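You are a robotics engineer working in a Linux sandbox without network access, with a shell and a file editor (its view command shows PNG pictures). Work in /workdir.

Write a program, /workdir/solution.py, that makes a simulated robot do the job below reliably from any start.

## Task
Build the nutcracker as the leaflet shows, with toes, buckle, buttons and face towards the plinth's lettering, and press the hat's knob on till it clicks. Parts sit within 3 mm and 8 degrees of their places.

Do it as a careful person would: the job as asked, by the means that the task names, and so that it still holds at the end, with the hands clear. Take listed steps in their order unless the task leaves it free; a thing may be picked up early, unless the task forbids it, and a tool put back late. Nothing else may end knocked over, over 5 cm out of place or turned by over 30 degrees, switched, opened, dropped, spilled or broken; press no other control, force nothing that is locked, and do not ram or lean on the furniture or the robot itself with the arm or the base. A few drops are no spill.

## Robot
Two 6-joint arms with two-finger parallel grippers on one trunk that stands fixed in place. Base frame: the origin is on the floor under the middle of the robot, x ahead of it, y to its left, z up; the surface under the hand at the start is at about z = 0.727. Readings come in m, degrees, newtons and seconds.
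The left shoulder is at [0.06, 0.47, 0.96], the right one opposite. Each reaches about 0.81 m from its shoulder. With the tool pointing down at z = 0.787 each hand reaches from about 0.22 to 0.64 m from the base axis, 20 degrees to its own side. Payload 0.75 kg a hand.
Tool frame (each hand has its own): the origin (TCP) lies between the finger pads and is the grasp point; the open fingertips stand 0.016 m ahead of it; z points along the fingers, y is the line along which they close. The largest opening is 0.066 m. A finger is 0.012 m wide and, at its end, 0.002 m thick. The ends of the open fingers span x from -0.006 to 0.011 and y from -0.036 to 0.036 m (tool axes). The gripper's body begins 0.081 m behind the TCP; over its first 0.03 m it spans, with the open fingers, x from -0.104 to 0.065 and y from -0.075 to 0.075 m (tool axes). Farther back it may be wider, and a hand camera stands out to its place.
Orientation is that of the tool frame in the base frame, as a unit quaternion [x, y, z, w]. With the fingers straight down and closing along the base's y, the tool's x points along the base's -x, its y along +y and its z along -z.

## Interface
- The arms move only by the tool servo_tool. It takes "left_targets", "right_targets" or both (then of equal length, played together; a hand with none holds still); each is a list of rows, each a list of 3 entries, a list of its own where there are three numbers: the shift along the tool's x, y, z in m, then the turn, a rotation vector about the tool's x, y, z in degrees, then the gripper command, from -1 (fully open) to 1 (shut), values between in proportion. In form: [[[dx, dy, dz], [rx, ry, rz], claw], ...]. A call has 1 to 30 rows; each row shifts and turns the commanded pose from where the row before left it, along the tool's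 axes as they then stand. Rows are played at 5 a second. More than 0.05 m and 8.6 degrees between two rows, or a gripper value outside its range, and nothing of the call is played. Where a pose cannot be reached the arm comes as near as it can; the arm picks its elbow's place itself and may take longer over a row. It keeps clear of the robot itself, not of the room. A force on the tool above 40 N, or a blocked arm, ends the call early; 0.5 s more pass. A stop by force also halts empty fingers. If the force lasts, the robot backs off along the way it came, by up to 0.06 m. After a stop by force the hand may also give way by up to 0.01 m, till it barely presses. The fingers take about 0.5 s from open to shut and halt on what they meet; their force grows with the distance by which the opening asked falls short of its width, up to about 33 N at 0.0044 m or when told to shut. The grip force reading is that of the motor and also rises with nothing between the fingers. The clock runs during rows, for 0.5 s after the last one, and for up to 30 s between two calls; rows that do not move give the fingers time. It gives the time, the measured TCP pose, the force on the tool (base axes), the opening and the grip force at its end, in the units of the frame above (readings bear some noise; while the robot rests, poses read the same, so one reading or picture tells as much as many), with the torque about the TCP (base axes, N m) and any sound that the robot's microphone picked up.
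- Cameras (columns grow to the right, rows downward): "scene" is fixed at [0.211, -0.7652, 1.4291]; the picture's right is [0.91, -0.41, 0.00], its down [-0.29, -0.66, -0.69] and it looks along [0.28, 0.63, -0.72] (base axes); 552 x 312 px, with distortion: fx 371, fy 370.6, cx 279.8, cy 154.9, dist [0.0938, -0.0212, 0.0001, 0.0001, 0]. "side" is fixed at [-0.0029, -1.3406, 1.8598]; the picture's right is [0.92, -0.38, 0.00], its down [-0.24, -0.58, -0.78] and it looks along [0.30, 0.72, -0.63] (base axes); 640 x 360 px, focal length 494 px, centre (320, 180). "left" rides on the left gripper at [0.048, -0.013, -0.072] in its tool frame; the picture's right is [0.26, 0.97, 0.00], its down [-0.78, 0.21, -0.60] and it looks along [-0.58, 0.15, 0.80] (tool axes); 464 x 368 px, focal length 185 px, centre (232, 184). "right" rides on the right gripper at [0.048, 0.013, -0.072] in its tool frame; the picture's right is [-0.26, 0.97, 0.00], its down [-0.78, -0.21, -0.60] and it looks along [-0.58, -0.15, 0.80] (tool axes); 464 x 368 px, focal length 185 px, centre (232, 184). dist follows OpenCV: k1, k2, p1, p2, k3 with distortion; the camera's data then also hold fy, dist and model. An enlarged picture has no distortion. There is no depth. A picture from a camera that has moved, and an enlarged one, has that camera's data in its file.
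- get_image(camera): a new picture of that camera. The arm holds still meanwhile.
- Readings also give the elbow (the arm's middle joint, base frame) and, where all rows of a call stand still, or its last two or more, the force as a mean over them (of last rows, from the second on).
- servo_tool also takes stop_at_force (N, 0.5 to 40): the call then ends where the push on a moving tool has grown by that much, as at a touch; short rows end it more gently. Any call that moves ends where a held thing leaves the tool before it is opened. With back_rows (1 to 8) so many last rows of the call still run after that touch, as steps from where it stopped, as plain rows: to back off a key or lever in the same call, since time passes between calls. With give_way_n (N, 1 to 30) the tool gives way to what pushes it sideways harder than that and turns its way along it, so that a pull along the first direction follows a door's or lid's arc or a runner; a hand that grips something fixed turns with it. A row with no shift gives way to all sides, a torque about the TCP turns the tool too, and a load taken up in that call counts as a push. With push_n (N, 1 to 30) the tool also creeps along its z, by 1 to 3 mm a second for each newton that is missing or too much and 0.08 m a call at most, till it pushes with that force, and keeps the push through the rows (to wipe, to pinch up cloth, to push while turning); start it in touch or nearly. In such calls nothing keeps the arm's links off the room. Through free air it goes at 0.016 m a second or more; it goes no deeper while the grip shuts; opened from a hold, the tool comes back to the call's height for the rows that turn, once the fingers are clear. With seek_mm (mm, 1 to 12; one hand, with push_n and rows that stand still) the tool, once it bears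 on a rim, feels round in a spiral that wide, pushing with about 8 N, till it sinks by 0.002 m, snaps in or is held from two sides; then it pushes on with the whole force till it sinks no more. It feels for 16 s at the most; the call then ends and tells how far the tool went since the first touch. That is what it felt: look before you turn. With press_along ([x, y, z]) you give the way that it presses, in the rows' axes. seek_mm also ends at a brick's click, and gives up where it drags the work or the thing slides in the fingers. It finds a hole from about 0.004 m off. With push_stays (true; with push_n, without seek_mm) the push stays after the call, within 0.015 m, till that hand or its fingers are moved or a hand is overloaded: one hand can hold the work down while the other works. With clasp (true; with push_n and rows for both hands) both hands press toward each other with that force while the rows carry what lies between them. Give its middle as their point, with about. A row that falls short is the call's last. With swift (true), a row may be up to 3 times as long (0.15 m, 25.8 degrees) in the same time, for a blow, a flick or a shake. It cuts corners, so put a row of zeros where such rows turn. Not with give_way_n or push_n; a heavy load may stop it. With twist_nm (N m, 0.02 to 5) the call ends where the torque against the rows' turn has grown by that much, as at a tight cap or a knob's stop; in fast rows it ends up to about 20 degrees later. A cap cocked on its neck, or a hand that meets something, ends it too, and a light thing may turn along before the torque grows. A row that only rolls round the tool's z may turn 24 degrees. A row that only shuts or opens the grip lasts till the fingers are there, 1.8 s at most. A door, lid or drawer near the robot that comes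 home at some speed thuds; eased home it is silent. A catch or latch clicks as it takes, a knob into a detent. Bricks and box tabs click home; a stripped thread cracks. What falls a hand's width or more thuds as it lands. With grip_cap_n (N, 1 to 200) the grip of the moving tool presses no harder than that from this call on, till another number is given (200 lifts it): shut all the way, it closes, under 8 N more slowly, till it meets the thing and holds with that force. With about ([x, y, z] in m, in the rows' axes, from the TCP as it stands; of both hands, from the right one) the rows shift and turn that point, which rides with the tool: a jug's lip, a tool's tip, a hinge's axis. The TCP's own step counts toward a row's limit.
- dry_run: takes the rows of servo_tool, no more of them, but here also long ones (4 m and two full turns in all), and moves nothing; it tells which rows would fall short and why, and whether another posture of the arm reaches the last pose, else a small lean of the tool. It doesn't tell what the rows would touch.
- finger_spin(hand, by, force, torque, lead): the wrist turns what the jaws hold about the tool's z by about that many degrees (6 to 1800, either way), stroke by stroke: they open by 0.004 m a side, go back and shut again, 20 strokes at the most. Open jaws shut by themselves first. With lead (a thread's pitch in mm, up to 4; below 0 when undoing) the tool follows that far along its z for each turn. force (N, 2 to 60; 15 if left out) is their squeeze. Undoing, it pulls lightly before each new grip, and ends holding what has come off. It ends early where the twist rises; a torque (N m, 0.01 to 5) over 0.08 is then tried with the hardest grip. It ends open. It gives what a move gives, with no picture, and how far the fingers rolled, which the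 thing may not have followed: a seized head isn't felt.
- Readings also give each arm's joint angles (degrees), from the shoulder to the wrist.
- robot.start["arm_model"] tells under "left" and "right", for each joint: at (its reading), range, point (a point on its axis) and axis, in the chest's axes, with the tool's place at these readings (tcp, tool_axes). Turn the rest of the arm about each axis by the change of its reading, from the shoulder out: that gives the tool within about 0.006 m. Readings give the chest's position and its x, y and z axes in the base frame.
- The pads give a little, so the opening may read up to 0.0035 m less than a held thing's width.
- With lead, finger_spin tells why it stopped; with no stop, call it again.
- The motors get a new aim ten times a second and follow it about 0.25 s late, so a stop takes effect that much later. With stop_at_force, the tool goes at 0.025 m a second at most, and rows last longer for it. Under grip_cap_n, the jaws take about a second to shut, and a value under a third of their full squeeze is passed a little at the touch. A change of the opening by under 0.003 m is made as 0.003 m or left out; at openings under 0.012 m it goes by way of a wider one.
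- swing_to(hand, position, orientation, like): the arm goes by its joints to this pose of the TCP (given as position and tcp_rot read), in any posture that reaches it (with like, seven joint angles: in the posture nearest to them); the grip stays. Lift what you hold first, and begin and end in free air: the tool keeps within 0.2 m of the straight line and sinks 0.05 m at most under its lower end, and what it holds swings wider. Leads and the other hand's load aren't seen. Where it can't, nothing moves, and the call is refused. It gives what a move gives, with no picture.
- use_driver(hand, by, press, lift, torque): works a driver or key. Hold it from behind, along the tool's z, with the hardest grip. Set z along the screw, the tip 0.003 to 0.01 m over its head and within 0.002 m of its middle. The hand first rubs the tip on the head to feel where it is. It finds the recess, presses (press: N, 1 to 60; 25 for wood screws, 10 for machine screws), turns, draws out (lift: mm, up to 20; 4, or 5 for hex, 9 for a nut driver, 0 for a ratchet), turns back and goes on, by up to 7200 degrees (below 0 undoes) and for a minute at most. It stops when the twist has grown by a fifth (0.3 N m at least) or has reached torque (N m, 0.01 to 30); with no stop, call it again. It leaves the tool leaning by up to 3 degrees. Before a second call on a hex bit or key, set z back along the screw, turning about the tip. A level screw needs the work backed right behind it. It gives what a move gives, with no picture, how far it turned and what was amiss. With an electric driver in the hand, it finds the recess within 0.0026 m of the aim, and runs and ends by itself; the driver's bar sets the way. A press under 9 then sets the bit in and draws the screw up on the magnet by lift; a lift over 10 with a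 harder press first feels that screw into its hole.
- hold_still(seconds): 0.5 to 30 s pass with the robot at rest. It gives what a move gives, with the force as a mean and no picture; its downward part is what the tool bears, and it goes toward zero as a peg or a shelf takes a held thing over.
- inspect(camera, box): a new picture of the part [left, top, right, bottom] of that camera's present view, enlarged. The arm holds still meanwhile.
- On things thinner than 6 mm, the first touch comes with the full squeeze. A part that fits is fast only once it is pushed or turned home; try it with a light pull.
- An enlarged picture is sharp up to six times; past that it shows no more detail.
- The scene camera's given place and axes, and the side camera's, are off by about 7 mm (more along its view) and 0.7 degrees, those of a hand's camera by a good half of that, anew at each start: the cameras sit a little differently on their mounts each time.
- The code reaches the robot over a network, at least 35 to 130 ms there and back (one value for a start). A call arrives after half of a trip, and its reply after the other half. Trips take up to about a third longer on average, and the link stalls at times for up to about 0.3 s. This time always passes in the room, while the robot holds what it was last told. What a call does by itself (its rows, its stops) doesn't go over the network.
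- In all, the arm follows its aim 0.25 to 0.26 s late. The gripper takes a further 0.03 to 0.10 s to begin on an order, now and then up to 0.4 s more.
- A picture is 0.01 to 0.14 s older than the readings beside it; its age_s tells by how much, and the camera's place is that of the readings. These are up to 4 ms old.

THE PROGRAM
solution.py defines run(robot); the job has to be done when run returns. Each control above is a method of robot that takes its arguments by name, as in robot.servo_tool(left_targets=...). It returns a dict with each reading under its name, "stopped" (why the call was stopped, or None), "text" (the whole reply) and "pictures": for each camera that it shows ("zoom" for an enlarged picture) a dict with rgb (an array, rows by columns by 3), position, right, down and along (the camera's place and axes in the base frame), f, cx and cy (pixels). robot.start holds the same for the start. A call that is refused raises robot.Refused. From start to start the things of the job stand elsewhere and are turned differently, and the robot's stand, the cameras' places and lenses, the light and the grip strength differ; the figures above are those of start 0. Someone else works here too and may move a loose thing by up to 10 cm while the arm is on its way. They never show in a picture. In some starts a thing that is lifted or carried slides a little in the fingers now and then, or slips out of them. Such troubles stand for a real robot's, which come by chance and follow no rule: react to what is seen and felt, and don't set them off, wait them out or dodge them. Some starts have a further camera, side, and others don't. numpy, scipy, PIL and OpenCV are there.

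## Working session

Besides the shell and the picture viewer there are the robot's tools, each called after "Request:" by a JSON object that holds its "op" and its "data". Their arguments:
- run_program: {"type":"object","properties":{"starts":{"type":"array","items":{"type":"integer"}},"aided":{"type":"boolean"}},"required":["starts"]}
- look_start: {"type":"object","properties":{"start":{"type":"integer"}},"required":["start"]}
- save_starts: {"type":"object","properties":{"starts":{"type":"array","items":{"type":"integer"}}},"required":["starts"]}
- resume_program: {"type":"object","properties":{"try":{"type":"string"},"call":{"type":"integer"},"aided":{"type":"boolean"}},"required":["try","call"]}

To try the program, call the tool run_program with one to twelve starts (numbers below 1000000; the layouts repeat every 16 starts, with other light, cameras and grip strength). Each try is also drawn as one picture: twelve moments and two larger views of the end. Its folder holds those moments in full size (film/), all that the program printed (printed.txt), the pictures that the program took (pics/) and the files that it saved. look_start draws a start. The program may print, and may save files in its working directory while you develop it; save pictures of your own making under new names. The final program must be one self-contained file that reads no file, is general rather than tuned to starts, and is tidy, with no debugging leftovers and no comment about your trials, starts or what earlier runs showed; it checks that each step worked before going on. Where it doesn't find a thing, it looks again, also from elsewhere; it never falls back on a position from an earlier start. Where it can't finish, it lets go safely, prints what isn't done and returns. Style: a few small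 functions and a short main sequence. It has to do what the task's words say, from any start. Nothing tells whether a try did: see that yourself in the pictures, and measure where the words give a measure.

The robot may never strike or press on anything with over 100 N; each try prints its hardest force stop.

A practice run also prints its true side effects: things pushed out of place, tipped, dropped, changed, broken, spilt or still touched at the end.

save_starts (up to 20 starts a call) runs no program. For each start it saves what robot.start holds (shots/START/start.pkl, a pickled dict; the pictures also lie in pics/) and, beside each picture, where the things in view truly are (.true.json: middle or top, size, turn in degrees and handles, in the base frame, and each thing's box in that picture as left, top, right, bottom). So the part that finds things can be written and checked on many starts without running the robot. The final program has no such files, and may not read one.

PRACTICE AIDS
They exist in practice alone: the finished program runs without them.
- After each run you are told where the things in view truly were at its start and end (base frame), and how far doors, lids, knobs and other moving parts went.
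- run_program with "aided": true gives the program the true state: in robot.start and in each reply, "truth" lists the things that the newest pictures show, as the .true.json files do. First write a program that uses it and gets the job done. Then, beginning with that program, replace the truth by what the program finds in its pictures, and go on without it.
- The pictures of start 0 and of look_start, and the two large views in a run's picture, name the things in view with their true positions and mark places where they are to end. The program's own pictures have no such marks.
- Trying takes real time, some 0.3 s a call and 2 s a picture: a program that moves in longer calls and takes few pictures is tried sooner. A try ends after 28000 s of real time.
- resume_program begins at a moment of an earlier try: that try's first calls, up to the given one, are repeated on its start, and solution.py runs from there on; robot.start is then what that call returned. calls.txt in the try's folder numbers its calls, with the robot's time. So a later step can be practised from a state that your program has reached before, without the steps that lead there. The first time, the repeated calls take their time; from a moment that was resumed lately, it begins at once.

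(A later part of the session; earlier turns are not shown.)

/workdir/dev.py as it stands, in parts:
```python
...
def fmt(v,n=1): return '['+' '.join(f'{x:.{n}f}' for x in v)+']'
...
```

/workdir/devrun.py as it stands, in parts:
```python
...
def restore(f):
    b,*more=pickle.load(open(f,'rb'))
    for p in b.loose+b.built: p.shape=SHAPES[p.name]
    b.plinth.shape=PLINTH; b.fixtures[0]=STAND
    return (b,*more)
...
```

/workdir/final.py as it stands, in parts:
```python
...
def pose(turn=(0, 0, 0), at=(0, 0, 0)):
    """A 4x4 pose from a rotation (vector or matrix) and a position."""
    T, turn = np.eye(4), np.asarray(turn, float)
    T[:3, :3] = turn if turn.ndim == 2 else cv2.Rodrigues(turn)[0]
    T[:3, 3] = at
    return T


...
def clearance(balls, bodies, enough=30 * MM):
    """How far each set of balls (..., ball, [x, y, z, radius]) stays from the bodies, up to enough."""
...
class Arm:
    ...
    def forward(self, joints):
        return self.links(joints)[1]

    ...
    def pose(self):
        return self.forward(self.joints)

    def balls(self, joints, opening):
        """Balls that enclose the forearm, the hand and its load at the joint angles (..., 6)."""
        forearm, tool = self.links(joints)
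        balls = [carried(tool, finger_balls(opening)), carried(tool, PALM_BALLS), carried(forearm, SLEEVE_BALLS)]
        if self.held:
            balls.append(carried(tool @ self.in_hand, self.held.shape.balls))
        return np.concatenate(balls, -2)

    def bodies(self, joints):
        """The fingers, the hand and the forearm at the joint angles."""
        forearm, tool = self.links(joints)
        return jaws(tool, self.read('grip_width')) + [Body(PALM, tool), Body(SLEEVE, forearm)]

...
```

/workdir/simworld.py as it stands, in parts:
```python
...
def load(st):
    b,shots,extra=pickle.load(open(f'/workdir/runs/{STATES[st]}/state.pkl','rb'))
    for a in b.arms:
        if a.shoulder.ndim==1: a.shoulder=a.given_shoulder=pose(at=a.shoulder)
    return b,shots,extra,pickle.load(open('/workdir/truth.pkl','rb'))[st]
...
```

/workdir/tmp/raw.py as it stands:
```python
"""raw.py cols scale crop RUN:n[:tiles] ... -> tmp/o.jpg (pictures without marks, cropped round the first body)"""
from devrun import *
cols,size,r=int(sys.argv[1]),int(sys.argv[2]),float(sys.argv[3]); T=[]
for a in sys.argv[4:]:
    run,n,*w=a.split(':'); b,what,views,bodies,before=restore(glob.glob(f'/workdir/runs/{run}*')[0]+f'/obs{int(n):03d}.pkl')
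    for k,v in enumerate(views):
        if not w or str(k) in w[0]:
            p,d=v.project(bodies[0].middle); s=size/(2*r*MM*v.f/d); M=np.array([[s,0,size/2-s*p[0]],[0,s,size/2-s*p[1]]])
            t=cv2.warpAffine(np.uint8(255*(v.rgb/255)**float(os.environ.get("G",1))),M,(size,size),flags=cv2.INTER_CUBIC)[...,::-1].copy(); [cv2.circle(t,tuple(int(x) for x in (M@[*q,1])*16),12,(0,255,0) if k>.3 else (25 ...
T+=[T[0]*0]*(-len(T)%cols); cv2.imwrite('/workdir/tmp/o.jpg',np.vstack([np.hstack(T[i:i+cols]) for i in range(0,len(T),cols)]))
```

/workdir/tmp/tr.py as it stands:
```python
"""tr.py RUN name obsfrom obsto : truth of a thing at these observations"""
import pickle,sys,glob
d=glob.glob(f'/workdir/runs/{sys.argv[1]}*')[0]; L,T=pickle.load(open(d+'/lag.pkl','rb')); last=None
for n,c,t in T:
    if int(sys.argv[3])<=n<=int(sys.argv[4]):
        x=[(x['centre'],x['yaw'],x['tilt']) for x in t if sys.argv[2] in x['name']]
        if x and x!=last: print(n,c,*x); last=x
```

```bash
cd /workdir && sed -n 1,36p runs/036_start210/log.txt | grep -v "^other" | cut -c1-170; cat > tmp/q.py <<'E'
from devrun import *
d='runs/036_start210'; L,_=pickle.load(open(d+'/lag.pkl','rb')); b,what,views,bodies,before=restore(d+'/obs011.pkl'); a=b.arms[0]; t0=a.reading['time']
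print(bodies[0].middle,b.board.pose[2,3])
for side,aim,q,t,F,held in L:
    if t0-8<t<t0+12: print(side,t,fmt(a.forward(q+a.offsets)[:3,3]*1000),fmt((aim-q)/DEG),fmt(F,0),held,fmt([clearance(a.balls(q+a.offsets,a.opening),[x])*1000 for x in (b.board,b.table,b.plinth,STAND)]))
E
./py tmp/q.py; O=1 ./py tmp/raw.py 3 500 60 036_start210:10 036_start210:11 036_start210:20
```

```text
calibrated 0.0 18 of 18 sup [0.70 0.79] [1.8 0.1 -1.0 -3.8 -1.5 1.1][-2.5 -0.2 -0.2 0.5 0.2 -0.2] [-1.1 -0.0 -0.2 1.6 1.7 -0.3][2.5 0.2 0.2 0.2 0.2 -0.2] t 151.0
work 0.594 [0.0 -0.0 0.1]
survey boot54 chest53 skirt53(t22) knob51(t87) arm49 hat45 arm43 head41 boot40(t87) drum38 leg37 leg31(t84) cpu 137
obs1 examine arm:0.62 [0.4 -3.6 -2.9 0.7 0.3 -0.0] alt [0.00]
obs2 examine hat:0.58 [-1.4 -4.9 -3.8 -0.1 -0.3 -0.0] alt [0.00]
obs3 examine arm:0.68 [-0.5 -1.3 -5.8 1.2 -1.7 0.1] alt [0.00]
obs4 examine head:0.55 [-0.5 -0.7 0.3 0.5 -0.1 -0.5] alt [0.00]
obs5 examine boot:0.42 [-0.4 1.4 2.2 -4.1 -2.1 0.7] alt [0.48]
obs6 examine drum:0.50 [-0.2 0.5 0.4 -1.0 -0.3 -0.1] alt [0.00]
obs7 examine leg:0.51 [-0.6 -0.8 0.3 -1.2 0.1 -0.1] alt [0.00]
obs8 examine leg:0.10 [-9.6 23.3 6.8 -9.6 -25.1 151.9] alt [0.00]
work 0.536 [0.1 0.4 0.2]
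survey arm100 hat100 arm100 head100 boot100(t90) drum100 leg100 boot54 chest53 skirt53(t22) knob51(t87) cpu 171
work 0.569 [-0.0 -0.1 0.2]
survey arm100 hat100 arm100 head100 boot100(t90) drum100 leg100 boot54 chest53 skirt53(t22) knob51(t87) cpu 189
== 0 boot call 341 pics 147 t 664 cpu 189 wall 858
obs9 examine boot:0.48 [-0.5 -0.6 -0.7 -0.7 0.1 0.2] alt [0.58]
plan boot:L90fs(5.9) rest
obs10 resting boot:0.32 [1.2 0.9 0.0 1.4 0.5 -0.2] 
obs11 resting boot:0.36 [-0.2 -0.2 0.7 0.9 -0.2 -0.0] 
  settle [0.2 -1.0 1.2]
  settle [-0.6 0.3 -0.5]
grip 0.024 0.0235 24.7
obs12 held boot:0.59 [-0.2 -0.2 0.2 0.6 0.1 -0.4] 
Trouble: the left arm was stopped: stopped in row 1 (left hand): the force on the tool passed its limit at 48 N (the readings are from after the stop); the commanded pose
work 0.554 [-0.0 0.0 -0.2]
[0.29 0.11 0.73] 0.735641824259179
left 729.4 [278.6 103.4 797.2] [0.2 -0.1 -1.0 -0.1 0.2 0.3] [-3 4 0] False [30.0 30.0 30.0 26.5]
left 730.2 [279.2 102.5 797.2] [0.2 -0.3 -0.7 -0.1 0.1 0.3] [-3 4 -0] False [30.0 30.0 30.0 26.7]
left 731.6 [280.6 101.4 786.3] [0.0 -0.5 -0.6 -0.3 0.2 0.2] [-3 4 1] False [30.0 30.0 30.0 28.5]
left 732.9 [281.1 102.3 776.9] [-0.2 -0.3 -0.0 0.1 -0.1 0.0] [-0 -2 2] False [30.0 30.0 30.0 28.5]
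left 734.1 [279.4 102.7 767.3] [-0.1 -0.1 -0.3 -0.1 0.1 0.3] [0 -0 1] False [29.4 27.0 30.0 27.4]
left 735.3 [280.8 104.3 757.8] [-0.1 -0.0 -0.9 -0.1 -0.0 0.2] [-2 3 2] False [26.5 17.4 30.0 28.6]
left 736.5 [280.5 104.9 747.3] [0.2 -0.1 -0.9 -0.2 -0.1 0.2] [-2 5 2] False [22.9 6.9 30.0 28.5]
left 738.0 [280.7 102.1 749.6] [0.0 -1.6 -0.9 -0.0 0.1 -0.1] [0 -1 -3] False [22.7 9.3 30.0 28.0]
left 739.4 [279.8 103.4 747.9] [-0.2 -0.1 -1.1 0.2 0.4 -0.4] [-2 5 1] False [23.5 7.6 30.0 27.5]
left 741.0 [279.8 103.4 747.9] [-0.2 -0.1 -1.1 0.2 0.4 -0.4] [-1 2 1] True [23.5 7.6 30.0 27.5]
left 742.4 [279.4 104.2 755.6] [-0.2 -2.1 0.1 0.2 -0.1 -0.3] [1 -3 -4] True [26.2 15.1 30.0 27.4]
left 743.7 [280.1 102.4 768.9] [-0.2 -1.8 -0.1 0.2 0.3 -0.3] [3 -4 -4] True [29.9 28.6 30.0 27.5]
left 744.9 [281.3 102.9 778.8] [-0.0 -2.0 -0.6 0.1 -0.1 -0.1] [-0 -0 -5] True [30.0 30.0 30.0 29.1]
left 746.1 [281.0 102.2 789.1] [0.1 -1.8 0.0 0.0 0.3 -0.1] [2 -5 -3] True [30.0 30.0 30.0 28.3]
```

```bash
cd /workdir && sed -i 's/t0-8<t<t0+12/t0+9<t<t0+30/; s/fmt((aim-q)\/DEG)/fmt(q\/DEG,0),fmt((aim-q)\/DEG)/' tmp/q.py && ./py tmp/q.py; awk '$2>746 && $2<765' runs/036_start210/calls.txt | tr '\n' ';'; ./py tmp/tr.py 036_start210 leg 9 14;  ./py tmp/tr.py 036_start210 boot 12 14
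```

```text
[0.29 0.11 0.73] 0.735641824259179
left 746.1 [281.0 102.2 789.1] [57 31 100 3 52 53] [0.1 -1.8 0.0 0.0 0.3 -0.1] [2 -5 -3] True [30.0 30.0 30.0 28.3]
left 749.1 [378.5 216.2 801.6] [36 25 108 5 48 71] [-0.0 -1.9 0.5 0.1 -0.5 -0.1] [4 -2 -3] True [30.0 30.0 30.0 30.0]
left 749.9 [378.3 216.6 801.2] [36 25 108 5 48 71] [0.0 -1.9 0.4 0.1 -0.4 -0.1] [5 -3 -2] True [30.0 30.0 30.0 30.0]
left 751.4 [376.8 217.3 789.8] [36 27 108 5 46 71] [-0.1 -0.3 -0.2 0.1 0.0 -0.1] [-0 1 2] True [30.0 30.0 30.0 30.0]
left 752.4 [377.4 217.0 782.8] [36 28 108 5 45 71] [-0.1 -0.3 0.1 -0.2 -0.4 -0.2] [-0 1 1] True [30.0 30.0 30.0 30.0]
left 753.6 [380.8 213.8 780.0] [36 28 108 5 44 71] [0.1 0.5 0.3 -0.2 -0.1 0.0] [-0 0 13] True [27.3 30.0 30.0 30.0]
left 754.8 [383.3 211.2 775.5] [36 29 108 5 42 71] [0.0 1.6 0.5 -0.4 0.2 0.3] [-1 -1 22] True [22.6 30.0 29.9 30.0]
left 756.0 [385.6 209.6 775.2] [36 29 108 4 41 71] [-0.2 2.9 1.0 -0.2 0.1 -0.0] [-1 -0 32] True [22.1 30.0 28.5 30.0]
left 756.9 [386.5 205.9 776.7] [37 29 108 4 41 71] [-0.5 3.0 1.3 -0.2 0.3 -0.0] [1 -0 -1] False [23.4 30.0 27.2 30.0]
left 758.4 [386.7 207.0 791.8] [37 27 108 4 43 72] [-0.0 -1.1 0.5 -0.0 -0.2 -0.0] [3 -3 -3] False [30.0 30.0 30.0 30.0]
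left 759.6 [386.0 207.5 803.0] [37 25 108 4 45 72] [-0.0 -1.0 0.4 0.4 -0.0 -0.5] [5 -3 -3] False [30.0 30.0 30.0 30.0]
left 761.0 [385.8 206.1 816.0] [37 24 107 5 47 71] [-0.0 -1.0 -0.4 0.1 -0.1 -0.1] [-1 -0 -3] False [30.0 30.0 30.0 30.0]
left 762.2 [383.3 208.0 826.9] [37 22 108 4 48 71] [-0.1 -0.9 0.3 -0.2 0.0 0.5] [4 -3 -2] False [30.0 30.0 30.0 30.0]
369 746.1 s servo_tool;370 746.3 s inspect;371 749.1 s servo_tool;372 749.9 s swing_to;373 751.4 s servo_tool;374 752.4 s servo_tool;375 753.6 s servo_tool;376 754.8 s servo_tool;377 756.0 s servo_tool;378 756.9 s servo_tool;379 758.4 s servo_tool;380 759.6 s servo_tool;381 761.0 s servo_tool;382 762.2 s servo_tool;9 208 ([0.485, 0.276, 0.755], -97.0, 0) ([0.358, 0.208, 0.755], -107.0, 0)
13 388 ([0.485, 0.276, 0.755], -97.0, 0) ([0.38, 0.232, 0.746], -36.0, 90)
12 370 ([0.425, 0.37, 0.756], -121.0, 0) ([0.286, 0.109, 0.776], -98.0, 90)
13 388 ([0.425, 0.37, 0.756], -121.0, 0) ([0.419, 0.183, 0.746], -37.0, 89)
```

```bash
cd /workdir && wc -l src/*.py && cat src/d_arm.py
```

```text
  177 src/a_geometry.py
   81 src/b_parts.py
  256 src/c_vision.py
  269 src/d_arm.py
  121 src/e_planning.py
  125 src/f_bench.py
   99 src/g_calibration.py
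  284 src/h_finding.py
  198 src/i_handling.py
   86 src/j_main.py
 1696 total


# ---------------------------------------------------------------- the arms

UPPER_ARM, FOREARM, HAND = np.array([0.05955, 0, 0.3]), 0.3, 0.1997
LOW, HIGH = np.array([[-60, -100, 24, -168, 8, -168], [150, 69.3, 172, 168, 122, 168]]) * DEG
STIFFNESS = np.array([43, 265, 227, 78, 37, 10])  # N m / rad
DRAG = np.array([0.12, 0.8, 0.45, 0.25, 0.25, 0.3]) * DEG  # how far friction keeps each joint behind its aim
OPEN = 66 * MM


def rod(first, last):
    """Balls ([x, y, z, radius], given in mm) from first to last, close enough to form a rod."""
    first, span, shares = np.array(first), np.subtract(last, first), [0]
    while shares[-1] < 1:
        shares.append(shares[-1] + max(3, first[3] + span[3] * shares[-1]) / norm(span[:3]))
    return (first + np.outer(np.minimum(shares, 1), span)) * MM


def finger(side):
    wedge = block((-1.35, 8.65), (0, 1.5), (16,)) + block((-21.15, 19.15), (5.6, 26), (-38,))
    window = [(x, (16 - z) * 0.1037 + y, z) for x, z in ((2.35, -1.6), (-10.75, -37.5), (9.25, -37.5)) for y in (-0.02, 1)]
    return Shape(1.5, *[('black', np.array(points) * [1, side, 1]) for points in (wedge, window)])


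def knuckle(side):
    points = [(x + 17.6, z, y - 51.5) for x, y, z in lathe((12, 5), (12, 27))[::3]]
    points += block((-20.4, 20.6), (4, 25), (-37,)) + block((-29.4,), (5, 27), (-55, -75))
    return Shape(1000, ('black', np.array(points) * [1, side, 1]))


JAWS = [(side, piece(side)) for piece in (finger, knuckle) for side in SIDES]
PALM = Shape(1000, *[('black', block(*size)) for size in (((-32, 36), (-75, 75), (-103, -77)),
                                                          ((-112, -60), (-24, 24), (-135, -90)),
                                                          ((-70, 25), (-35, 35), (-220, -100)))])
SLEEVE = slab('black', (0, 300), (-35, 35), (-35, 35))
FINGER_BALLS = np.vstack([rod((3.7 + 4.2 * k, 0.9, 15.2, 0.9), (10.5 * k - 1, 15.8, -38, 10.4)) for k in (-1, 0, 1)]
                         + [rod((-18, 16, z, 12), (18, 16, z, 12)) for z in (-52, -70)])
PALM_BALLS = np.vstack([rod((x, -60, -89, 21), (x, 60, -89, 21)) for x in (-16, 20)]
                       + [rod((53, -13, -85, 20), (53, 13, -85, 20)), rod((-30, 0, -110, 33), (-88, 0, -112, 33)),
                          rod((-20, 0, -140, 55), (-20, 0, -195, 55))])
SLEEVE_BALLS = rod((0, 0, 0, 45), (270, 0, 0, 45))


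def jaws(tool, width):
    return [Body(shape, tool @ pose(at=side * Y * width / 2)) for side, shape in JAWS]


def carried(T, balls):
    """The balls (..., ball, 4) of a frame at the poses T (..., 4, 4)."""
    centres = balls[..., :3] @ np.swapaxes(T[..., :3, :3], -1, -2) + T[..., None, :3, 3]
    return np.concatenate([centres, np.broadcast_to(balls[..., 3:], centres[..., :1].shape)], -1)


def finger_balls(opening):
    balls = FINGER_BALLS + np.asarray(opening)[..., None, None] * [0, 0.5, 0, 0]
    return np.concatenate([balls, balls * [1, -1, 1, 1]], -2)


class Trouble(Exception):
    """A step did not go as planned."""


class Arm:
    """One arm with its camera. Its joints are the motors' readings plus offsets that calibrate() finds."""

    def __init__(self, robot, side):
        self.robot, self.side, self.reading = robot, side, robot.start
        self.sign = 1 if side == 'left' else -1
        self.shoulder = self.given_shoulder = pose(at=(0.06, 0.47 * self.sign, 0.96))
        self.aim, self.limits = (np.delete(robot.start['arm_model'][side][key], 2, 0).T * DEG for key in ('at', 'range'))
        self.sag, self.drag, self.way = np.array([0, -1, -0.35, 0, 0, 0]) * DEG, DRAG, np.ones(6)
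        self.offsets, self.opening = np.zeros(6), OPEN
        self.mount = self.given_mount = inv(self.pose) @ camera_pose(robot.start['pictures'][side])
        self.likely_mount = self.mount, spread(4, 0.4)
        self.lens = View(robot.start['pictures'][side], None)
        self.held, self.in_hand, self.taken_at, self.heard_click = None, None, None, False

    def links(self, joints):
        """Poses of the forearm and the tool at the joint angles (..., 6)."""
        q, up, ahead = np.moveaxis(joints, -1, 0), -self.sign * Z, -self.sign * X
        elbow = self.shoulder @ spin(up, q[0]) @ spin(Y, q[1]) @ pose(at=UPPER_ARM) @ spin(Y, q[2] - np.pi / 2)
        wrist = elbow @ pose(at=FOREARM * X) @ spin(ahead, q[3]) @ spin(Y, q[4]) @ spin(ahead, q[5])
        return elbow, wrist @ pose(Y * np.pi / 2, HAND * X)

    def forward(self, joints):
        return self.links(joints)[1]

    def inverse(self, T):
        """Joint angles for tool poses (..., 4, 4); out of reach, the elbow comes out straight."""
        T = inv(self.shoulder) @ T
        x, y, z = np.moveaxis(T[..., :3, 3] - HAND * T[..., :3, 2], -1, 0)
        upper, crook, out = norm(UPPER_ARM), np.arctan2(UPPER_ARM[0], UPPER_ARM[2]), np.hypot(x, y)
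        bend = np.arccos(np.clip((out ** 2 + z ** 2 - upper ** 2 - FOREARM ** 2) / (2 * upper * FOREARM), -1, 1))
        lean = np.arctan2(out, z) - np.arctan2(FOREARM * np.sin(bend), upper + FOREARM * np.cos(bend))
        M = spin(Y, np.pi / 2 - lean - bend) @ spin(Z, -np.arctan2(y, x)) @ T @ spin(Y, -np.pi / 2)
        return np.stack([-self.sign * np.arctan2(y, x), lean - crook, bend + crook,
                         -self.sign * np.arctan2(M[..., 1, 0], -M[..., 2, 0]), np.arccos(np.clip(M[..., 0, 0], -1, 1)),
                         -self.sign * np.arctan2(M[..., 0, 1], M[..., 0, 2])], -1)

    def read(self, name):
        return np.array(self.reading[f'{self.side}_{name}'])

    def motors(self, T):
        """The motors' angles at which the robot reports the tool pose T."""
        return self.inverse(self.shoulder @ inv(self.given_shoulder) @ T)

    @property
    def joints(self):
        return self.motors(pose(Rotation.from_quat(self.read('tcp_rot')).as_matrix(), self.read('position'))) + self.offsets

    @property
    def pose(self):
        return self.forward(self.joints)

    def balls(self, joints, opening):
        """Balls that enclose the forearm, the hand and its load at the joint angles (..., 6)."""
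        forearm, tool = self.links(joints)
        balls = [carried(tool, finger_balls(opening)), carried(tool, PALM_BALLS), carried(forearm, SLEEVE_BALLS)]
        if self.held:
            balls.append(carried(tool @ self.in_hand, self.held.shape.balls))
        return np.concatenate(balls, -2)

    def bodies(self, joints):
        """The fingers, the hand and the forearm at the joint angles."""
        forearm, tool = self.links(joints)
        return jaws(tool, self.read('grip_width')) + [Body(PALM, tool), Body(SLEEVE, forearm)]

    def preview(self, joints, in_the_way=()):
        """The frame that the camera would have at the joint angles."""
        eye = Body(None, self.forward(joints) @ self.mount)
        eye.blockers = [*jaws(self.forward(joints), self.opening), *in_the_way]
        return self.lens.through(eye)

    def note(self, reading):
        """Take in the reply to a move."""
        self.reading = reading
        trace('reading', self)  #DEV
        self.heard_click |= 'snap' in str(reading.get('heard'))
        if reading['stopped']:
            self.aim = self.joints - self.offsets
        if part := self.held:
            part.pose = self.pose @ self.in_hand
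            if self.read('grip_width') < 4 * MM:
                self.held = None
                raise Trouble(f'the {part.name} is not in the fingers')
        if reading['stopped']:
            raise Trouble(f'the {self.side} arm was stopped: {reading["stopped"]}')

    def play(self, aims):
        """Command the motors through a list of joint angles, a row each."""
        aims = np.clip(aims, self.limits[0] + 0.1 * DEG, self.limits[1] - 0.1 * DEG)
        poses = self.forward(np.vstack([self.aim, aims]))
        claw = 1.0 if self.held else float(np.clip(1 - 2 * self.opening / OPEN, -1, 1))
        rows = [[step[:3, 3].tolist(), Rotation.from_matrix(step[:3, :3]).as_rotvec(degrees=True).tolist(), claw]
                for step in inv(poses[:-1]) @ poses[1:]]
        try:
            reading = self.robot.servo_tool(**{f'{self.side}_targets': rows})
        except self.robot.Refused as refusal:
            raise Trouble(f'a move of the {self.side} arm was refused: {refusal}') from refusal
        self.aim = aims[-1]
        self.note(reading)

    def anchor(self):
        """Command the present aim outright, so that the errors of relative rows do not add up."""
        T = self.given_shoulder @ inv(self.shoulder) @ self.forward(self.aim)
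        try:
            self.note(self.robot.swing_to(hand=self.side, position=T[:3, 3].tolist(),
                                          orientation=Rotation.from_matrix(T[:3, :3]).as_quat().tolist(),
                                          like=np.insert(self.aim / DEG, 2, 0).tolist()))
        except self.robot.Refused as refusal:
            trace('REFUSED', str(refusal)[:200])  #DEV
            self.play([self.aim] * 2)

    def glide(self, aim, pace=1.0, rest=2):
        """Ease the motors to an aim."""
        poses = self.forward(np.linspace(self.aim, aim, 9))
        steps = offset(poses[:-1], poses[1:]) * 8 * np.pi / 2
        count = int(max(norm(steps[:, :3], axis=1).max() / 0.045, norm(steps[:, 3:], axis=1).max() / (8 * DEG),
                        np.abs(aim - self.aim).max() / (7 * DEG)) / pace) + 1
        if count + rest > 30:
            self.glide((self.aim + aim) / 2, pace, 0)
            return self.glide(aim, pace, rest)
        share = (1 - np.cos(np.pi * np.minimum(np.arange(1, count + rest + 1) / count, 1))) / 2
        self.play(self.aim + share[:, None] * (aim - self.aim))

    def move(self, joints, pace=0.3, learning=0.6):
        """Go to joint angles, aiming past them by the lag that each joint has shown in that direction."""
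        self.way = np.where(np.abs(joints - self.joints) > 0.03 * DEG, np.sign(joints - self.joints), self.way)
        lead = self.sag + self.way * self.drag - self.offsets
        self.glide(joints + lead, pace, 1)
        miss, before = learning * np.clip(self.aim - lead - self.joints, -DEG, DEG), self.drag
        self.drag = np.clip(before + self.way * miss / 2, 0.3 * DRAG, 1.4 * DRAG)
        self.sag = self.sag + miss - self.way * (self.drag - before)

    def slide(self, goal, step=15 * MM):
        """Go straight to a tool pose, correcting the course after every step."""
        start = self.pose
        span = offset(start, goal)
        count = int(max(norm(span[:3]), 0.1 * norm(span[3:])) / step + 0.99)
        for k in range(1, count + 1):
            self.move(self.inverse(moved(start, span * k / count)))

    def settle(self, goal, tolerance, tries=8):
        """Correct the tool's position till it is within tolerance of the goal, or twice that in height."""
        for _ in range(tries):
            if norm(offset(self.pose, goal)[:3] * [1, 1, 0.5]) < tolerance:
                return
            self.move(self.inverse(goal))
            trace('settle', self, goal)  #DEV

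    def press(self, goal, force, stir=0.0, aside=(0, 0, 0)):
        """Push down from a tool pose with a force, circling out to stir, in the way that the soft joints give."""
        joints = self.inverse(goal)
        jacobian = offset(goal, self.forward(joints + 1e-4 * np.eye(6)))[:, :3] / 1e-4
        by_force = jacobian / STIFFNESS[:, None]
        by_shift = by_force @ inv(jacobian.T @ by_force)
        down = self.sag + np.sign(self.inverse(raised(goal, -MM)) - joints) * self.drag
        aim = joints - self.offsets + down - force * by_force[:, 2] + by_shift @ aside
        self.glide(aim, 0.3, 1)
        if stir:
            circles = spin(Z, np.arange(20))[:, :3, 0] * np.interp(np.arange(20), (0, 6, 13, 19), (0, 1, 1, 0))[:, None]
            self.play(aim + stir * circles @ by_shift.T)

    def relax(self):
        """Take the strain off the joints, so that the hand stays put when it lets go."""
        self.glide(self.joints - self.offsets + self.sag, 0.3, 1)

    def grip(self, opening):
        self.opening = min(opening, OPEN)
        self.play([self.aim] * 3)


class Shot(Body):
    """An arm's camera where it stands now."""

    def __init__(self, arm, in_the_way):
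        self.arm, self.in_the_way = arm, in_the_way
        self.motors, self.width = arm.joints - arm.offsets, arm.read('grip_width')
        super().__init__(None, self.expected)
        self.frame = arm.lens.through(self)

    @property
    def expected(self):
        """The camera's pose by the arm's joints."""
        return self.arm.forward(self.motors + self.arm.offsets) @ self.arm.mount

    @property
    def blockers(self):
        return jaws(self.pose @ inv(self.arm.mount), self.width) + self.in_the_way

    def picture(self, box):
        return self.arm.robot.inspect(camera=self.arm.side, box=np.round(box, 2).tolist())['pictures']['zoom']

    def panorama(self):
        """All that the camera sees, joined from four enlarged quarters."""
        half = np.tile(self.frame.size / 2, 2)
        quarters = [[self.picture(half * (x, y, x + 1, y + 1)) for x in (0, 1)] for y in (0, 1)]
        rgb = join(*[join(left['rgb'], right['rgb'], 1) for left, right in quarters], 0)
        return View({**quarters[0][0], 'rgb': rgb}, self)

    def close_up(self, points, margin=15 * MM):
        """An enlarged view of the points and so much around them."""
        size, (pixels, depth) = self.frame.size, self.frame.project(points)
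        pixels = np.clip(pixels, 0, size)
        share = (np.ptp(pixels, axis=0) + 2 * margin * self.frame.f / depth.mean()) / size
        half = size / 2 * np.clip(share.max(), 1 / 6, 1)
        middle = np.clip((pixels.min(0) + pixels.max(0)) / 2, half, size - half)
        return View(self.picture(np.r_[middle - half, middle + half]), self)
```

```bash
cd /workdir && cat src/f_bench.py
```

```text
# ---------------------------------------------------------------- the bench and what is known of it

TABLE = slab('table', (0, 1200), (-1200, 1200), (-60, -12))
STAND = Body(Shape(1000, ('none', block((-200, 179), (-700, 700), (800, 836)) + block((-200, 165), (-700, 700), (772,))),
                   *[disc('none', 85, 836, 1000, at=(60, 470 * s)) for s in SIDES]), pose())
UNSEEN = Body(Shape(1000, ('none', block((100, 1000), (-1000, 1000), (0, 830))),
                    ('none', block((660, 1000), (-1000, 1000), (0, 1010)))), pose())


class Bench:
    """The two arms and the things before them."""

    def __init__(self, robot):
        self.arms = [Arm(robot, side) for side in ('left', 'right')]
        self.plinth, self.board = Body(PLINTH, pose(at=0.74 * Z), 'plinth'), Body(BOARD, pose(), 'board')
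        self.fixtures, self.loose, self.built = [STAND, UNSEEN], [], []
        self.refuted = []  # the kinds and places of finds that a close look did not bear out

    @property
    def table(self):
        return Body(TABLE, pose(at=self.plinth.pose[2, 3] * Z))

    @property
    def step(self):
        """The leaflet's next step: the kind of part, what it goes on, its seat there and how far it slides down."""
        kind, on, seat, entry = STEPS[len(self.built)]
        base = next(body for body in [self.plinth] + self.built if body.name == on)
        return kind, base, pose(at=np.array(seat) * MM), entry * MM

    def shift_work(self, shift):
        for body in [self.plinth] + self.built:
            body.pose = shift @ body.pose

    def scene(self, *without):
        bodies = [self.table, self.board, self.plinth] + self.fixtures + self.loose + self.built
        return [body for body in bodies if body not in without]

    def other(self, arm):
        return self.arms[arm is self.arms[0]]

    def obstacles(self, arm, ahead=()):
        """What an arm has to keep clear of; the other arm counts as it stands and at the tool poses ahead of it."""
        other = self.other(arm)
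        postures = [other.joints, *map(other.inverse, ahead)]
        return self.scene(arm.held) + [body for joints in postures for body in other.bodies(joints)]

    def travel(self, arm, joints):
        if joints is PARK and np.abs(joints - arm.joints).max() < 3 * DEG:
            return
        for stop in route(arm, joints, self.obstacles(arm)):
            arm.move(stop, pace=1, learning=0)
        arm.anchor()

    def shoot(self, arm):
        other = self.other(arm)
        return Shot(arm, other.bodies(other.joints))

    def tour(self):
        """Views of the whole table, by one arm after the other."""
        views = []
        for arm in self.arms:
            self.travel(self.other(arm), PARK)
            arm.opening = OPEN
            postures = TOUR + RANDOM.uniform(-3, 3, TOUR.shape) * DEG
            for joints in postures[clearance(arm.balls(postures, OPEN), self.obstacles(arm)) > 25 * MM]:
                self.travel(arm, joints)
                views.append(self.shoot(arm).panorama())
        return views

    def face(self, arm, bodies, points, known, ahead=()):
        """Shoot the points from where the arm's camera adds most to what the known views tell of the bodies."""
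        scene, others, obstacles = self.scene(), self.shoot(arm).in_the_way, self.obstacles(arm, ahead)
        so_far = [sum((4 * Outline(view, body, scene).information() for view in known), spread(2, 6)) for body in bodies]

        def doubt(joints):
            view = arm.preview(joints, others)
            total = sum(np.diag(inv(weight + Outline(view, body, scene).information())) @ np.repeat([1, body.shape.radius ** 2], 3)
                        for body, weight in zip(bodies, so_far))
            return total * (1 + 0.05 * norm(joints - arm.joints))

        postures = close_viewpoints(arm, points, obstacles)
        if not postures:
            raise Trouble(f'the {arm.side} camera cannot face the {bodies[0].name}')
        self.travel(arm, min(postures, key=doubt))
        return self.shoot(arm)

    def free_spots(self, part):
        """The freest place in each of twelve fields of the board, the handiest first."""
        middles, spots = block(range(-250, 251, 100), (-65, 65), (0,)), []
        for field in apply(self.board.pose, np.array(middles)[:, None] * MM + grid(60 * MM, 10 * MM, (X, Y))):
            free = np.minimum(room(field + 10 * MM * Z, self.scene(part)[2:]), part.shape.radius + 50 * MM)
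            merit = free - 0.2 * norm(field[:, :2] - (0.35, 0), axis=1)
            spots.append((-merit.max(), *field[merit.argmax()]))
        return np.array(sorted(spots))[:, 1:]

    def stands(self, part):
        """Poses in which a part can stand on the board."""
        return np.vstack([pose(at=spot) @ TURNS for spot in self.free_spots(part)])

    def plan(self, part, seat=None, entry=0):
        """The next carry of a part toward its seat, or else a free place: arm, grasp, width, place, whether the last."""
        def options(places, any_turn, lift=LIFT):
            return [each for T in places for each in stations(self.arms, part.name, T, any_turn, lift, self.scene(part))]

        spots, round_part, rests = [pose(at=spot) for spot in self.free_spots(part)], part.name not in KEYED, []
        sunk = min(room(part.corners, [self.board, self.table]).min(), 0)
        start = options([raised(part.pose, -sunk)], False)[0][1]
        goals = options(spots[:4], True) if seat is None else options([seat], round_part, entry + HOVER)
        best = cheapest_carry(start, goals, rests)
        if best[0] > 5:
            rests += options(spots, True)
            best = cheapest_carry(start, goals, rests)
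        if best[0] > 11 and part.pose[2, 2] < 0.3:
            ways = [pose(at=-np.r_[part.middle[:2], part.corners[:, 2].min()]) @ part.pose]
            ways += [turns[0] for turns in restings(part.name)[1::3] if part.pose[2, 2] < -0.3]
            rests += options([spot @ turn @ way for spot in spots[:5] for turn in TURNS[::4] for way in ways], round_part)
            best = cheapest_carry(start, goals, rests)
        cost, (arm, *grasp), place, home = best
        if not np.isfinite(cost):
            raise Trouble(f'no grasp takes the {part.name} to its place')
        poses, widths, _ = grasps(part.name)
        trace('plan', part.name, cost, arm, grasp, home)  #DEV
        return self.arms[arm], poses[tuple(grasp)], widths[tuple(grasp)], place, home
```

```bash
cd /workdir && cat src/h_finding.py
```

```text
# ---------------------------------------------------------------- finding things

RESTING = spread(10, 10, 3, 6, 6, 20)
LEVEL = spread(20, 20, 0.3, 0.1, 0.1, 5)
SURE, SEEN, STILL_THERE = 0.5, 0.27, 0.15  # the least ratings of a sure find, of any find, and of a thing where it was left


@functools.cache
def restings(kind):
    """The ways in which a part can rest with its middle over the origin, upright first, each in all its turns."""
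    shape, ways = SHAPES[kind], []
    faces = ConvexHull(shape.corners - shape.middle).equations
    for down in [-Z, X] + [Z] * (kind != 'leg') + [-X, Y, -Y] * (kind in KEYED):
        *down, depth = faces[(faces[:, :3] @ down / faces[:, 3]).argmin()]
        T = pose(Rotation.align_vectors(-Z, down)[0].as_matrix(), -depth * Z) @ pose(at=-shape.middle)
        ways.append(TURNS[::2 if kind in KEYED or abs(down[2]) < 0.9 else 36] @ T)
    return ways


def overlay(views, images, points, scene):
    """For each view, its image's values at a grid of points, masked where these are hidden."""
    layers = []
    for view, image in zip(views, images):
        (pixels, depth), seen = view.project(points), view.shows(points)
        seen[seen] = view.cast(scene, pixels[seen])[0] * depth[seen] < 1
        hidden = cv2.dilate(np.uint8(~seen), np.ones((5, 5)))
        values = np.atleast_3d(sample(image, pixels))
        layers.append(np.ma.array(values, mask=hidden[..., None] + 0 * values))
    return np.ma.stack(layers)


def find_work(bench, views):
    """Find the plinth again, with what is built on it."""
    before = bench.plinth.pose
    seen = search(views, bench.plinth, [bench.plinth] + bench.built, before @ spin(Z, np.arange(-30, 31, 10) * DEG),
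                  grid(0.16, 6 * MM, (X, Y)), 5 * MM, LEVEL)
    found, bench.plinth.pose = bench.plinth.pose, before
    trace('work', seen, fmt(offset(before, found)[:3] * 1000))  #DEV
    if seen < SEEN:
        raise Trouble('the plinth is not to be seen')
    bench.shift_work(found @ inv(before))


def find_furnishings(bench, views):
    """Find the board under the plinth and the leaflet behind it, in a picture of the table as from above."""
    level = bench.plinth.pose[2, 3] - 6 * MM
    points = np.array(block(range(1000, 100, -3), range(750, -750, -3), (level / MM,))).reshape(300, 500, 3) * MM
    rgb = np.ma.median(overlay(views, [view.smooth for view in views], points, [STAND]), 0)
    warmth = np.ma.log((rgb[..., 0] + 10) / (rgb[..., 2] + 10))
    woody = np.interp(warmth.data - np.percentile(warmth.compressed(), 85), (-0.4, -0.05), (0, 1))
    woody = woody[tuple(ndimage.distance_transform_edt(warmth.mask, return_indices=True)[1])][..., None]
    rgb = woody * PAINTS['table'] + (1 - woody) * PAINTS['grey']
    above = View(dict(rgb=rgb, f=1 / MM, cx=250, cy=150), Body(None, pose(-np.c_[Y, X, Z], (0.55, 0, level + 3))))
    board, lip = bench.board, Body(slab('grey', (-210, 210), (0, 100), (0, 10), 5), None)
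    search([above], board, [board, bench.table], pose(at=bench.plinth.pose[:3, 3]) @ spin(Z, np.arange(-180, 0, 4) * DEG),
           grid(0.18, 12 * MM, (X, Y)), 10 * MM, LEVEL)
    priors = {board: (board.pose, LEVEL), **{view.eye: (view.eye.expected, spread(1.5, 0.3)) for view in views}}
    fit(views, [board, bench.plinth], [board, bench.table, bench.plinth] + bench.built, priors, 6 * MM)
    behind = [board.pose @ pose(Z * turn * DEG, (x, 0.3, -12 * MM)) for turn in range(-40, 41, 5) for x in (-0.22, 0, 0.22)]
    seen = search([above], lip, [lip, bench.table], behind, grid(0.17, 12 * MM, (X, Y)), 10 * MM, LEVEL)
    trace('furnishings', above, board, lip, seen)  #DEV
    if seen < SEEN:
        raise Trouble('the leaflet is not to be seen')
    bench.fixtures = [STAND, Body(LEAFLET, lip.pose)]


def bumps(bench, views):
    """Points on and around the board at which the views agree that something small stands out, the plainest first."""
    points = np.array(block(range(-520, 521, 4), range(-240, 301, 4), (6,))).reshape(261, -1, 3) * MM
    points, solid = apply(bench.board.pose, points), [bench.plinth] + bench.fixtures + bench.built
    points[room(points, [bench.plinth]) < 0] += 30 * MM * Z
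    blobs = [cv2.blur(sum(cv2.cornerMinEigenVal(colour, 21) for colour in cv2.split(view.smooth)), (11, 11))
             for view in views]
    layers = np.ma.log(overlay(views, blobs, points, solid)[..., 0] / 3e-5 + 1)
    strength = ndimage.gaussian_filter((layers.sum(0) / (layers.count(0) + 0.5)).filled(0), 2)
    strength -= 0.7 * ndimage.grey_opening(strength, 32)
    trace('bump', strength)  #DEV
    peaks = (strength == ndimage.maximum_filter(strength, 7)) & (strength > 0.7)
    return points[peaks][np.argsort(-strength[peaks])][:45]


def clear_views(bench, views, point):
    """The pieces around a point of the views that show it from near and from aside."""
    def hindrance(view):
        near = point + grid(20 * MM, 20 * MM) + 20 * MM * Z
        pixels, depth = view.project(near)
        hidden = (view.cast(bench.scene()[2:], pixels)[0] * depth > 1) | ~view.shows(near)
        return depth.mean() + hidden.mean() + 0.4 * unit(view.eye.pose[:3, 3] - point)[2] ** 6

    return [view.around(point, 0.11) for view in sorted(views, key=hindrance)[:3] if view.shows(point)]


def strokes(colours):
    """Where the side of the head, unrolled to half mm by degrees, has dark lines or spots."""
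    light = tones(colours)[..., 0]
    return np.minimum((ndimage.grey_closing(light, (13, 1)) - light) / 0.25, 1)


def face_merits(views, head, scene):
    """How well a head's face, turned on by each whole degree, suits the dark strokes that the views show on it."""
    side, painted = wrapped(*np.meshgrid(np.arange(-180, 180), np.arange(80) / 2)) * MM, np.full((80, 360, 3), 200, np.uint8)
    for paint, corners in FACE:
        cv2.fillPoly(painted, [np.int32(np.round(corners * (1, 2) + (180, 0)))], PAINTS[paint])
    points, evidence = apply(head.pose, side), np.zeros(side.shape[:2])
    for view in views:
        pixels, depth = view.project(points)
        facing = (unit(apply(inv(head.pose), view.eye.pose[:3, 3]) - side) * unit(side * [1, 1, 0])).sum(-1)
        seen = view.shows(points) & (facing > 0.4)
        seen[seen] = view.cast(scene, pixels[seen])[0] * (depth[seen] - 2 * MM) < 1
        evidence += seen * facing * (strokes(sample(view.smooth, pixels)) - 0.3)
    return np.fft.irfft(np.fft.rfft(evidence) * np.fft.rfft(strokes(painted)).conj()).sum(0) / strokes(painted).sum()


def likely_turns(views, part, scene):
    """The turns about its own axis that are worth trying on a part, the likeliest first."""
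    if part.name != 'head':
        return TURNS[::2 if part.name in KEYED else 36]
    merits = face_merits(views, part, scene) - np.interp(range(360), (0, 20, 180, 340, 360), (0, 0.02, 0.03, 0.02, 0))
    trace('face', merits)  #DEV
    return spin(Z, merits.argmax() * DEG) @ TURNS[np.roll(merits, -merits.argmax())[::10] > merits.max() - 0.05]


def orient(views, part, scene, eyes=()):
    """Fit a part again in its likely turns about its own axis, and end for end if it lies; rates the fit."""
    poses = np.empty((0, 4, 4))
    for part.pose in [part.pose] + [part.pose @ part.shape.end_for_end] * bool(abs(part.pose[2, 2]) < 0.7):
        shift, _ = next(sweep(views, [part], scene, grid(12 * MM, MM, [part.pose[:3, 2]]), 1.2 * MM))
        part.pose = pose(at=shift) @ part.pose
        poses = np.vstack([poses, part.pose @ likely_turns(views, part, scene)])
    gaps = clearance(carried(poses, part.shape.balls), [body for body in scene if body is not part], 0.0)
    return search(views, part, scene, poses[gaps > gaps.max() - 5 * MM], grid(4.5 * MM, 1.5 * MM), 1.2 * MM, RESTING, eyes)


def plausibility(bench, part):
    """1, or less for a part that would be upside down, or sunk in the table, the board or the plinth."""
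    ground = [bench.board, bench.table]
    sunk = room(part.corners, ground + [bench.plinth] * (part.name != 'drum')) < -3 * MM
    afloat = np.interp(room(part.middle, ground) / part.shape.half.min(), (0.2, 0.5), (0, 1))
    return (1 - sunk.mean()) ** 2 * afloat * (0.8 if part.pose[2, 2] < -0.9 else 1)


def try_kind(bench, views, point, kind, upright, instead_of=None):
    """A part of that kind, upright or not, as it best explains the views near a point; and how well it does."""
    part, place = Body(SHAPES[kind], None, kind), pose(at=point - 6 * MM * Z)
    scene = [body for body in bench.scene(instead_of) if room(point, [body]) < 0.08] + [part]
    size, (standing, *others) = part.shape.radius, restings(kind)
    shifts = grid((40 if instead_of else 12) * MM + 0.45 * size, 2.5 * MM + 0.06 * size, (X, Y))
    shifts = np.vstack([shifts - drop * MM * Z for drop in (0, 6, 12)])
    local = apply(inv(bench.board.pose), point)
    for axis in np.flatnonzero(np.abs(np.abs(local) - BOARD.half)[:2] < size):
        others.append(spin(np.cross(Z, bench.board.pose[:3, axis]), np.sign(local[axis]) * 20 * DEG) @ standing)
    poses = place @ (standing if upright else np.vstack(others))
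    rating = search(views, part, scene, poses, shifts, 1.5 * MM + 0.04 * size, RESTING)
    rating = orient(views, part, scene) if rating > SEEN else rating
    core = apply(part.pose, part.shape.balls[:, :3]) * 0.7 + part.middle * 0.3
    shown = sum(np.mean(view.shows(core) & (view.cast(scene, view.project(core)[0])[2] == len(scene) - 1)) for view in views)
    return rating * plausibility(bench, part) * min(shown / 1.2, 1), part


def best_kit(bench, found, least):
    """The best rated of the found parts, as many of each kind as are not built in yet, and the kinds that lack."""
    parts, lacking = [], collections.Counter(step[0] for step in STEPS[len(bench.built):])
    found = [(rating * 0.8 ** sum(name == part.name and norm(place - part.middle) < 20 * MM for name, place in bench.refuted), part)
             for rating, part in found]
    for rating, part in best_first(found):
        if rating > least and lacking[part.name] and room(part.middle, parts) > 0.6 * part.shape.half.min():
            parts.append(part)
            lacking[part.name] -= 1
    return parts, list(+lacking)


def find_parts(bench, views, found):
    """Add what the views show of the parts that still lack, with ratings, to those found."""
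    bench.loose, (kind, base, seat, _) = [], bench.step
    point = apply(base.pose @ seat, 8 * MM * Z)
    found += [try_kind(bench, clear_views(bench, views, point), point, kind, upright) for upright in (True, False)]
    for upright, (rank, point) in itertools.product((True, False), enumerate(bumps(bench, views))):
        sure, lacking = best_kit(bench, found, np.interp(rank, (10, 24), (SURE, 0.8 * SURE)))
        if lacking and room(point, sure) > 8 * MM:
            pieces = clear_views(bench, views, point)
            found += [try_kind(bench, pieces, point, kind, upright) for kind in lacking]
    bench.loose = best_kit(bench, found, SEEN)[0]
    trace('survey', bench, views, found)  #DEV


def survey(bench, views):
    """Find the work, the board, the leaflet and the loose parts in views of the whole table; in doubt, look again."""
    found = []
    for again in (False, True, True):
        views = bench.tour() if again else views
        find_work(bench, views)
        find_furnishings(bench, views)
        find_parts(bench, views, found)
        if again or not best_kit(bench, found, SEEN)[1]:
            for part in bench.loose[len(best_kit(bench, found, SURE)[0]):]:
                with contextlib.suppress(Trouble):
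                    examine(bench, part)
                    found.append((1.0, part))
        if not best_kit(bench, found, SURE)[1]:
            break


def telling_view(bench, part, views, margin=35 * MM):
    """A close view of a part, by either arm and from a new side, that best tells its pose from a rival one."""
    rival, others = Body(part.shape, (part.rivals or [part.pose @ spin(Z, np.pi)])[0]), bench.scene(part)
    sides = [unit(view.eye.pose[:3, 3] - part.middle) for view in views]

    def merit(arm, joints):
        view = arm.preview(joints)
        pixel, depth = view.project(part.middle)
        pixels = pixel + grid(1, 0.07, (X, Y))[:, :2] * part.shape.radius * view.f / depth
        (_, paint, which), (_, other_paint, _) = (view.cast([body] + others, pixels) for body in (part, rival))
        novelty = min([1] + [norm(unit(view.eye.pose[:3, 3] - part.middle) - side) for side in sides])
        return ((paint != other_paint).sum() + 0.1 * (which == 0).sum()) * novelty / (depth + 0.1)

    options = [(arm, joints) for arm in bench.arms
               for joints in close_viewpoints(arm, part.corners, bench.scene() + bench.other(arm).bodies(PARK))]
    if not options:
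        raise Trouble(f'no camera can face the {part.name}')
    arm, joints = max(options, key=lambda option: merit(*option))
    bench.travel(bench.other(arm), PARK)
    bench.travel(arm, joints)
    return bench.shoot(arm).close_up(part.corners, margin)


def locate(bench, part, views):
    """Measure a loose part in close views, even if it has rolled or fallen over."""
    before, point = part.pose, np.r_[part.middle[:2], max(bench.board.pose[2, 3], part.corners[:, 2].min()) + 6 * MM]
    search(views, part, bench.scene(), [part.pose], grid(14 * MM, 2 * MM), 2 * MM, RESTING)
    seen = orient(views, part, bench.scene(), [view.eye for view in views[1:]]) * plausibility(bench, part)
    if seen < 2 * SEEN:
        for rating, other in [try_kind(bench, views, point, part.name, upright, part) for upright in (True, False)]:
            trace('other', seen, rating)  #DEV
            if rating > seen + 0.1:
                seen, part.pose, part.rivals = rating, other.pose, other.rivals
    trace('observe', 'examine', views, bench.scene(), [part], [before], [seen])  #DEV
    if seen < SEEN:
        part.pose = before
        bench.refuted.append((part.name, part.middle))
        raise Trouble(f'the {part.name} is not where it was seen')


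def countersink(bench, view, leg):
    """How plainly a view shows the countersink round the bore in a leg's foot; below 0 where it shows a bare bore."""
    fit([view], [leg], bench.scene(), {leg: (leg.pose, spread(1, 1))}, 1.5 * MM)
    pixels, depth = view.project(apply(leg.pose, np.multiply.outer((3.9 * MM, 4.5 * MM), TURNS[:, :3, 0])))
    colours = sample(view.smooth, pixels)
    telling = (view.cast(bench.scene(), pixels[1])[0] * (depth[1] - MM) < 1) & (colours.min((0, 2)) < 245)
    step = ndimage.uniform_filter1d(np.subtract(*tones(colours)[..., 0]) * telling, 5, mode='wrap')
    facing = unit(leg.pose[:3, 3] - view.eye.pose[:3, 3]) @ leg.pose[:3, 2]
    trace('ring', facing, telling, step, view, pixels)  #DEV
    return max(facing - 0.3, 0) * telling @ (np.minimum(np.abs(step), 0.06) - 0.018)


def find_foot(bench, leg):
    """Settle which end of a lying leg is its foot."""
    views, ends, votes = [], (leg.pose, leg.pose @ leg.shape.end_for_end), np.zeros(2)
    while len(views) < 4 and np.ptp(votes) < 0.25:
        views.append(telling_view(bench, leg, views, 0))
        for end, leg.pose in enumerate(ends):
            votes[end] += countersink(bench, views[-1], leg)
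        leg.pose, leg.rivals = ends[votes.argmax()], [ends[1 - votes.argmax()]]
    trace('votes', fmt(votes, 2))  #DEV


def in_doubt(bench, part, views):
    if part.name == 'head':
        return face_merits(views, part, bench.scene())[0] < 0.15
    return part.rivals and part.name != 'leg'


def examine(bench, part):
    """Look closely at a loose part from new sides till its pose is beyond doubt; gives the arm that faces it."""
    for arm in bench.arms:
        arm.opening = OPEN
    views = [telling_view(bench, part, [])]
    while len(views) < 2 or len(views) < 4 and in_doubt(bench, part, views):
        views.append(telling_view(bench, part, views))
        locate(bench, part, views)
    if part.name == 'leg' and abs(part.pose[2, 2]) < 0.7:
        find_foot(bench, part)
    return views[-1].eye.arm
```

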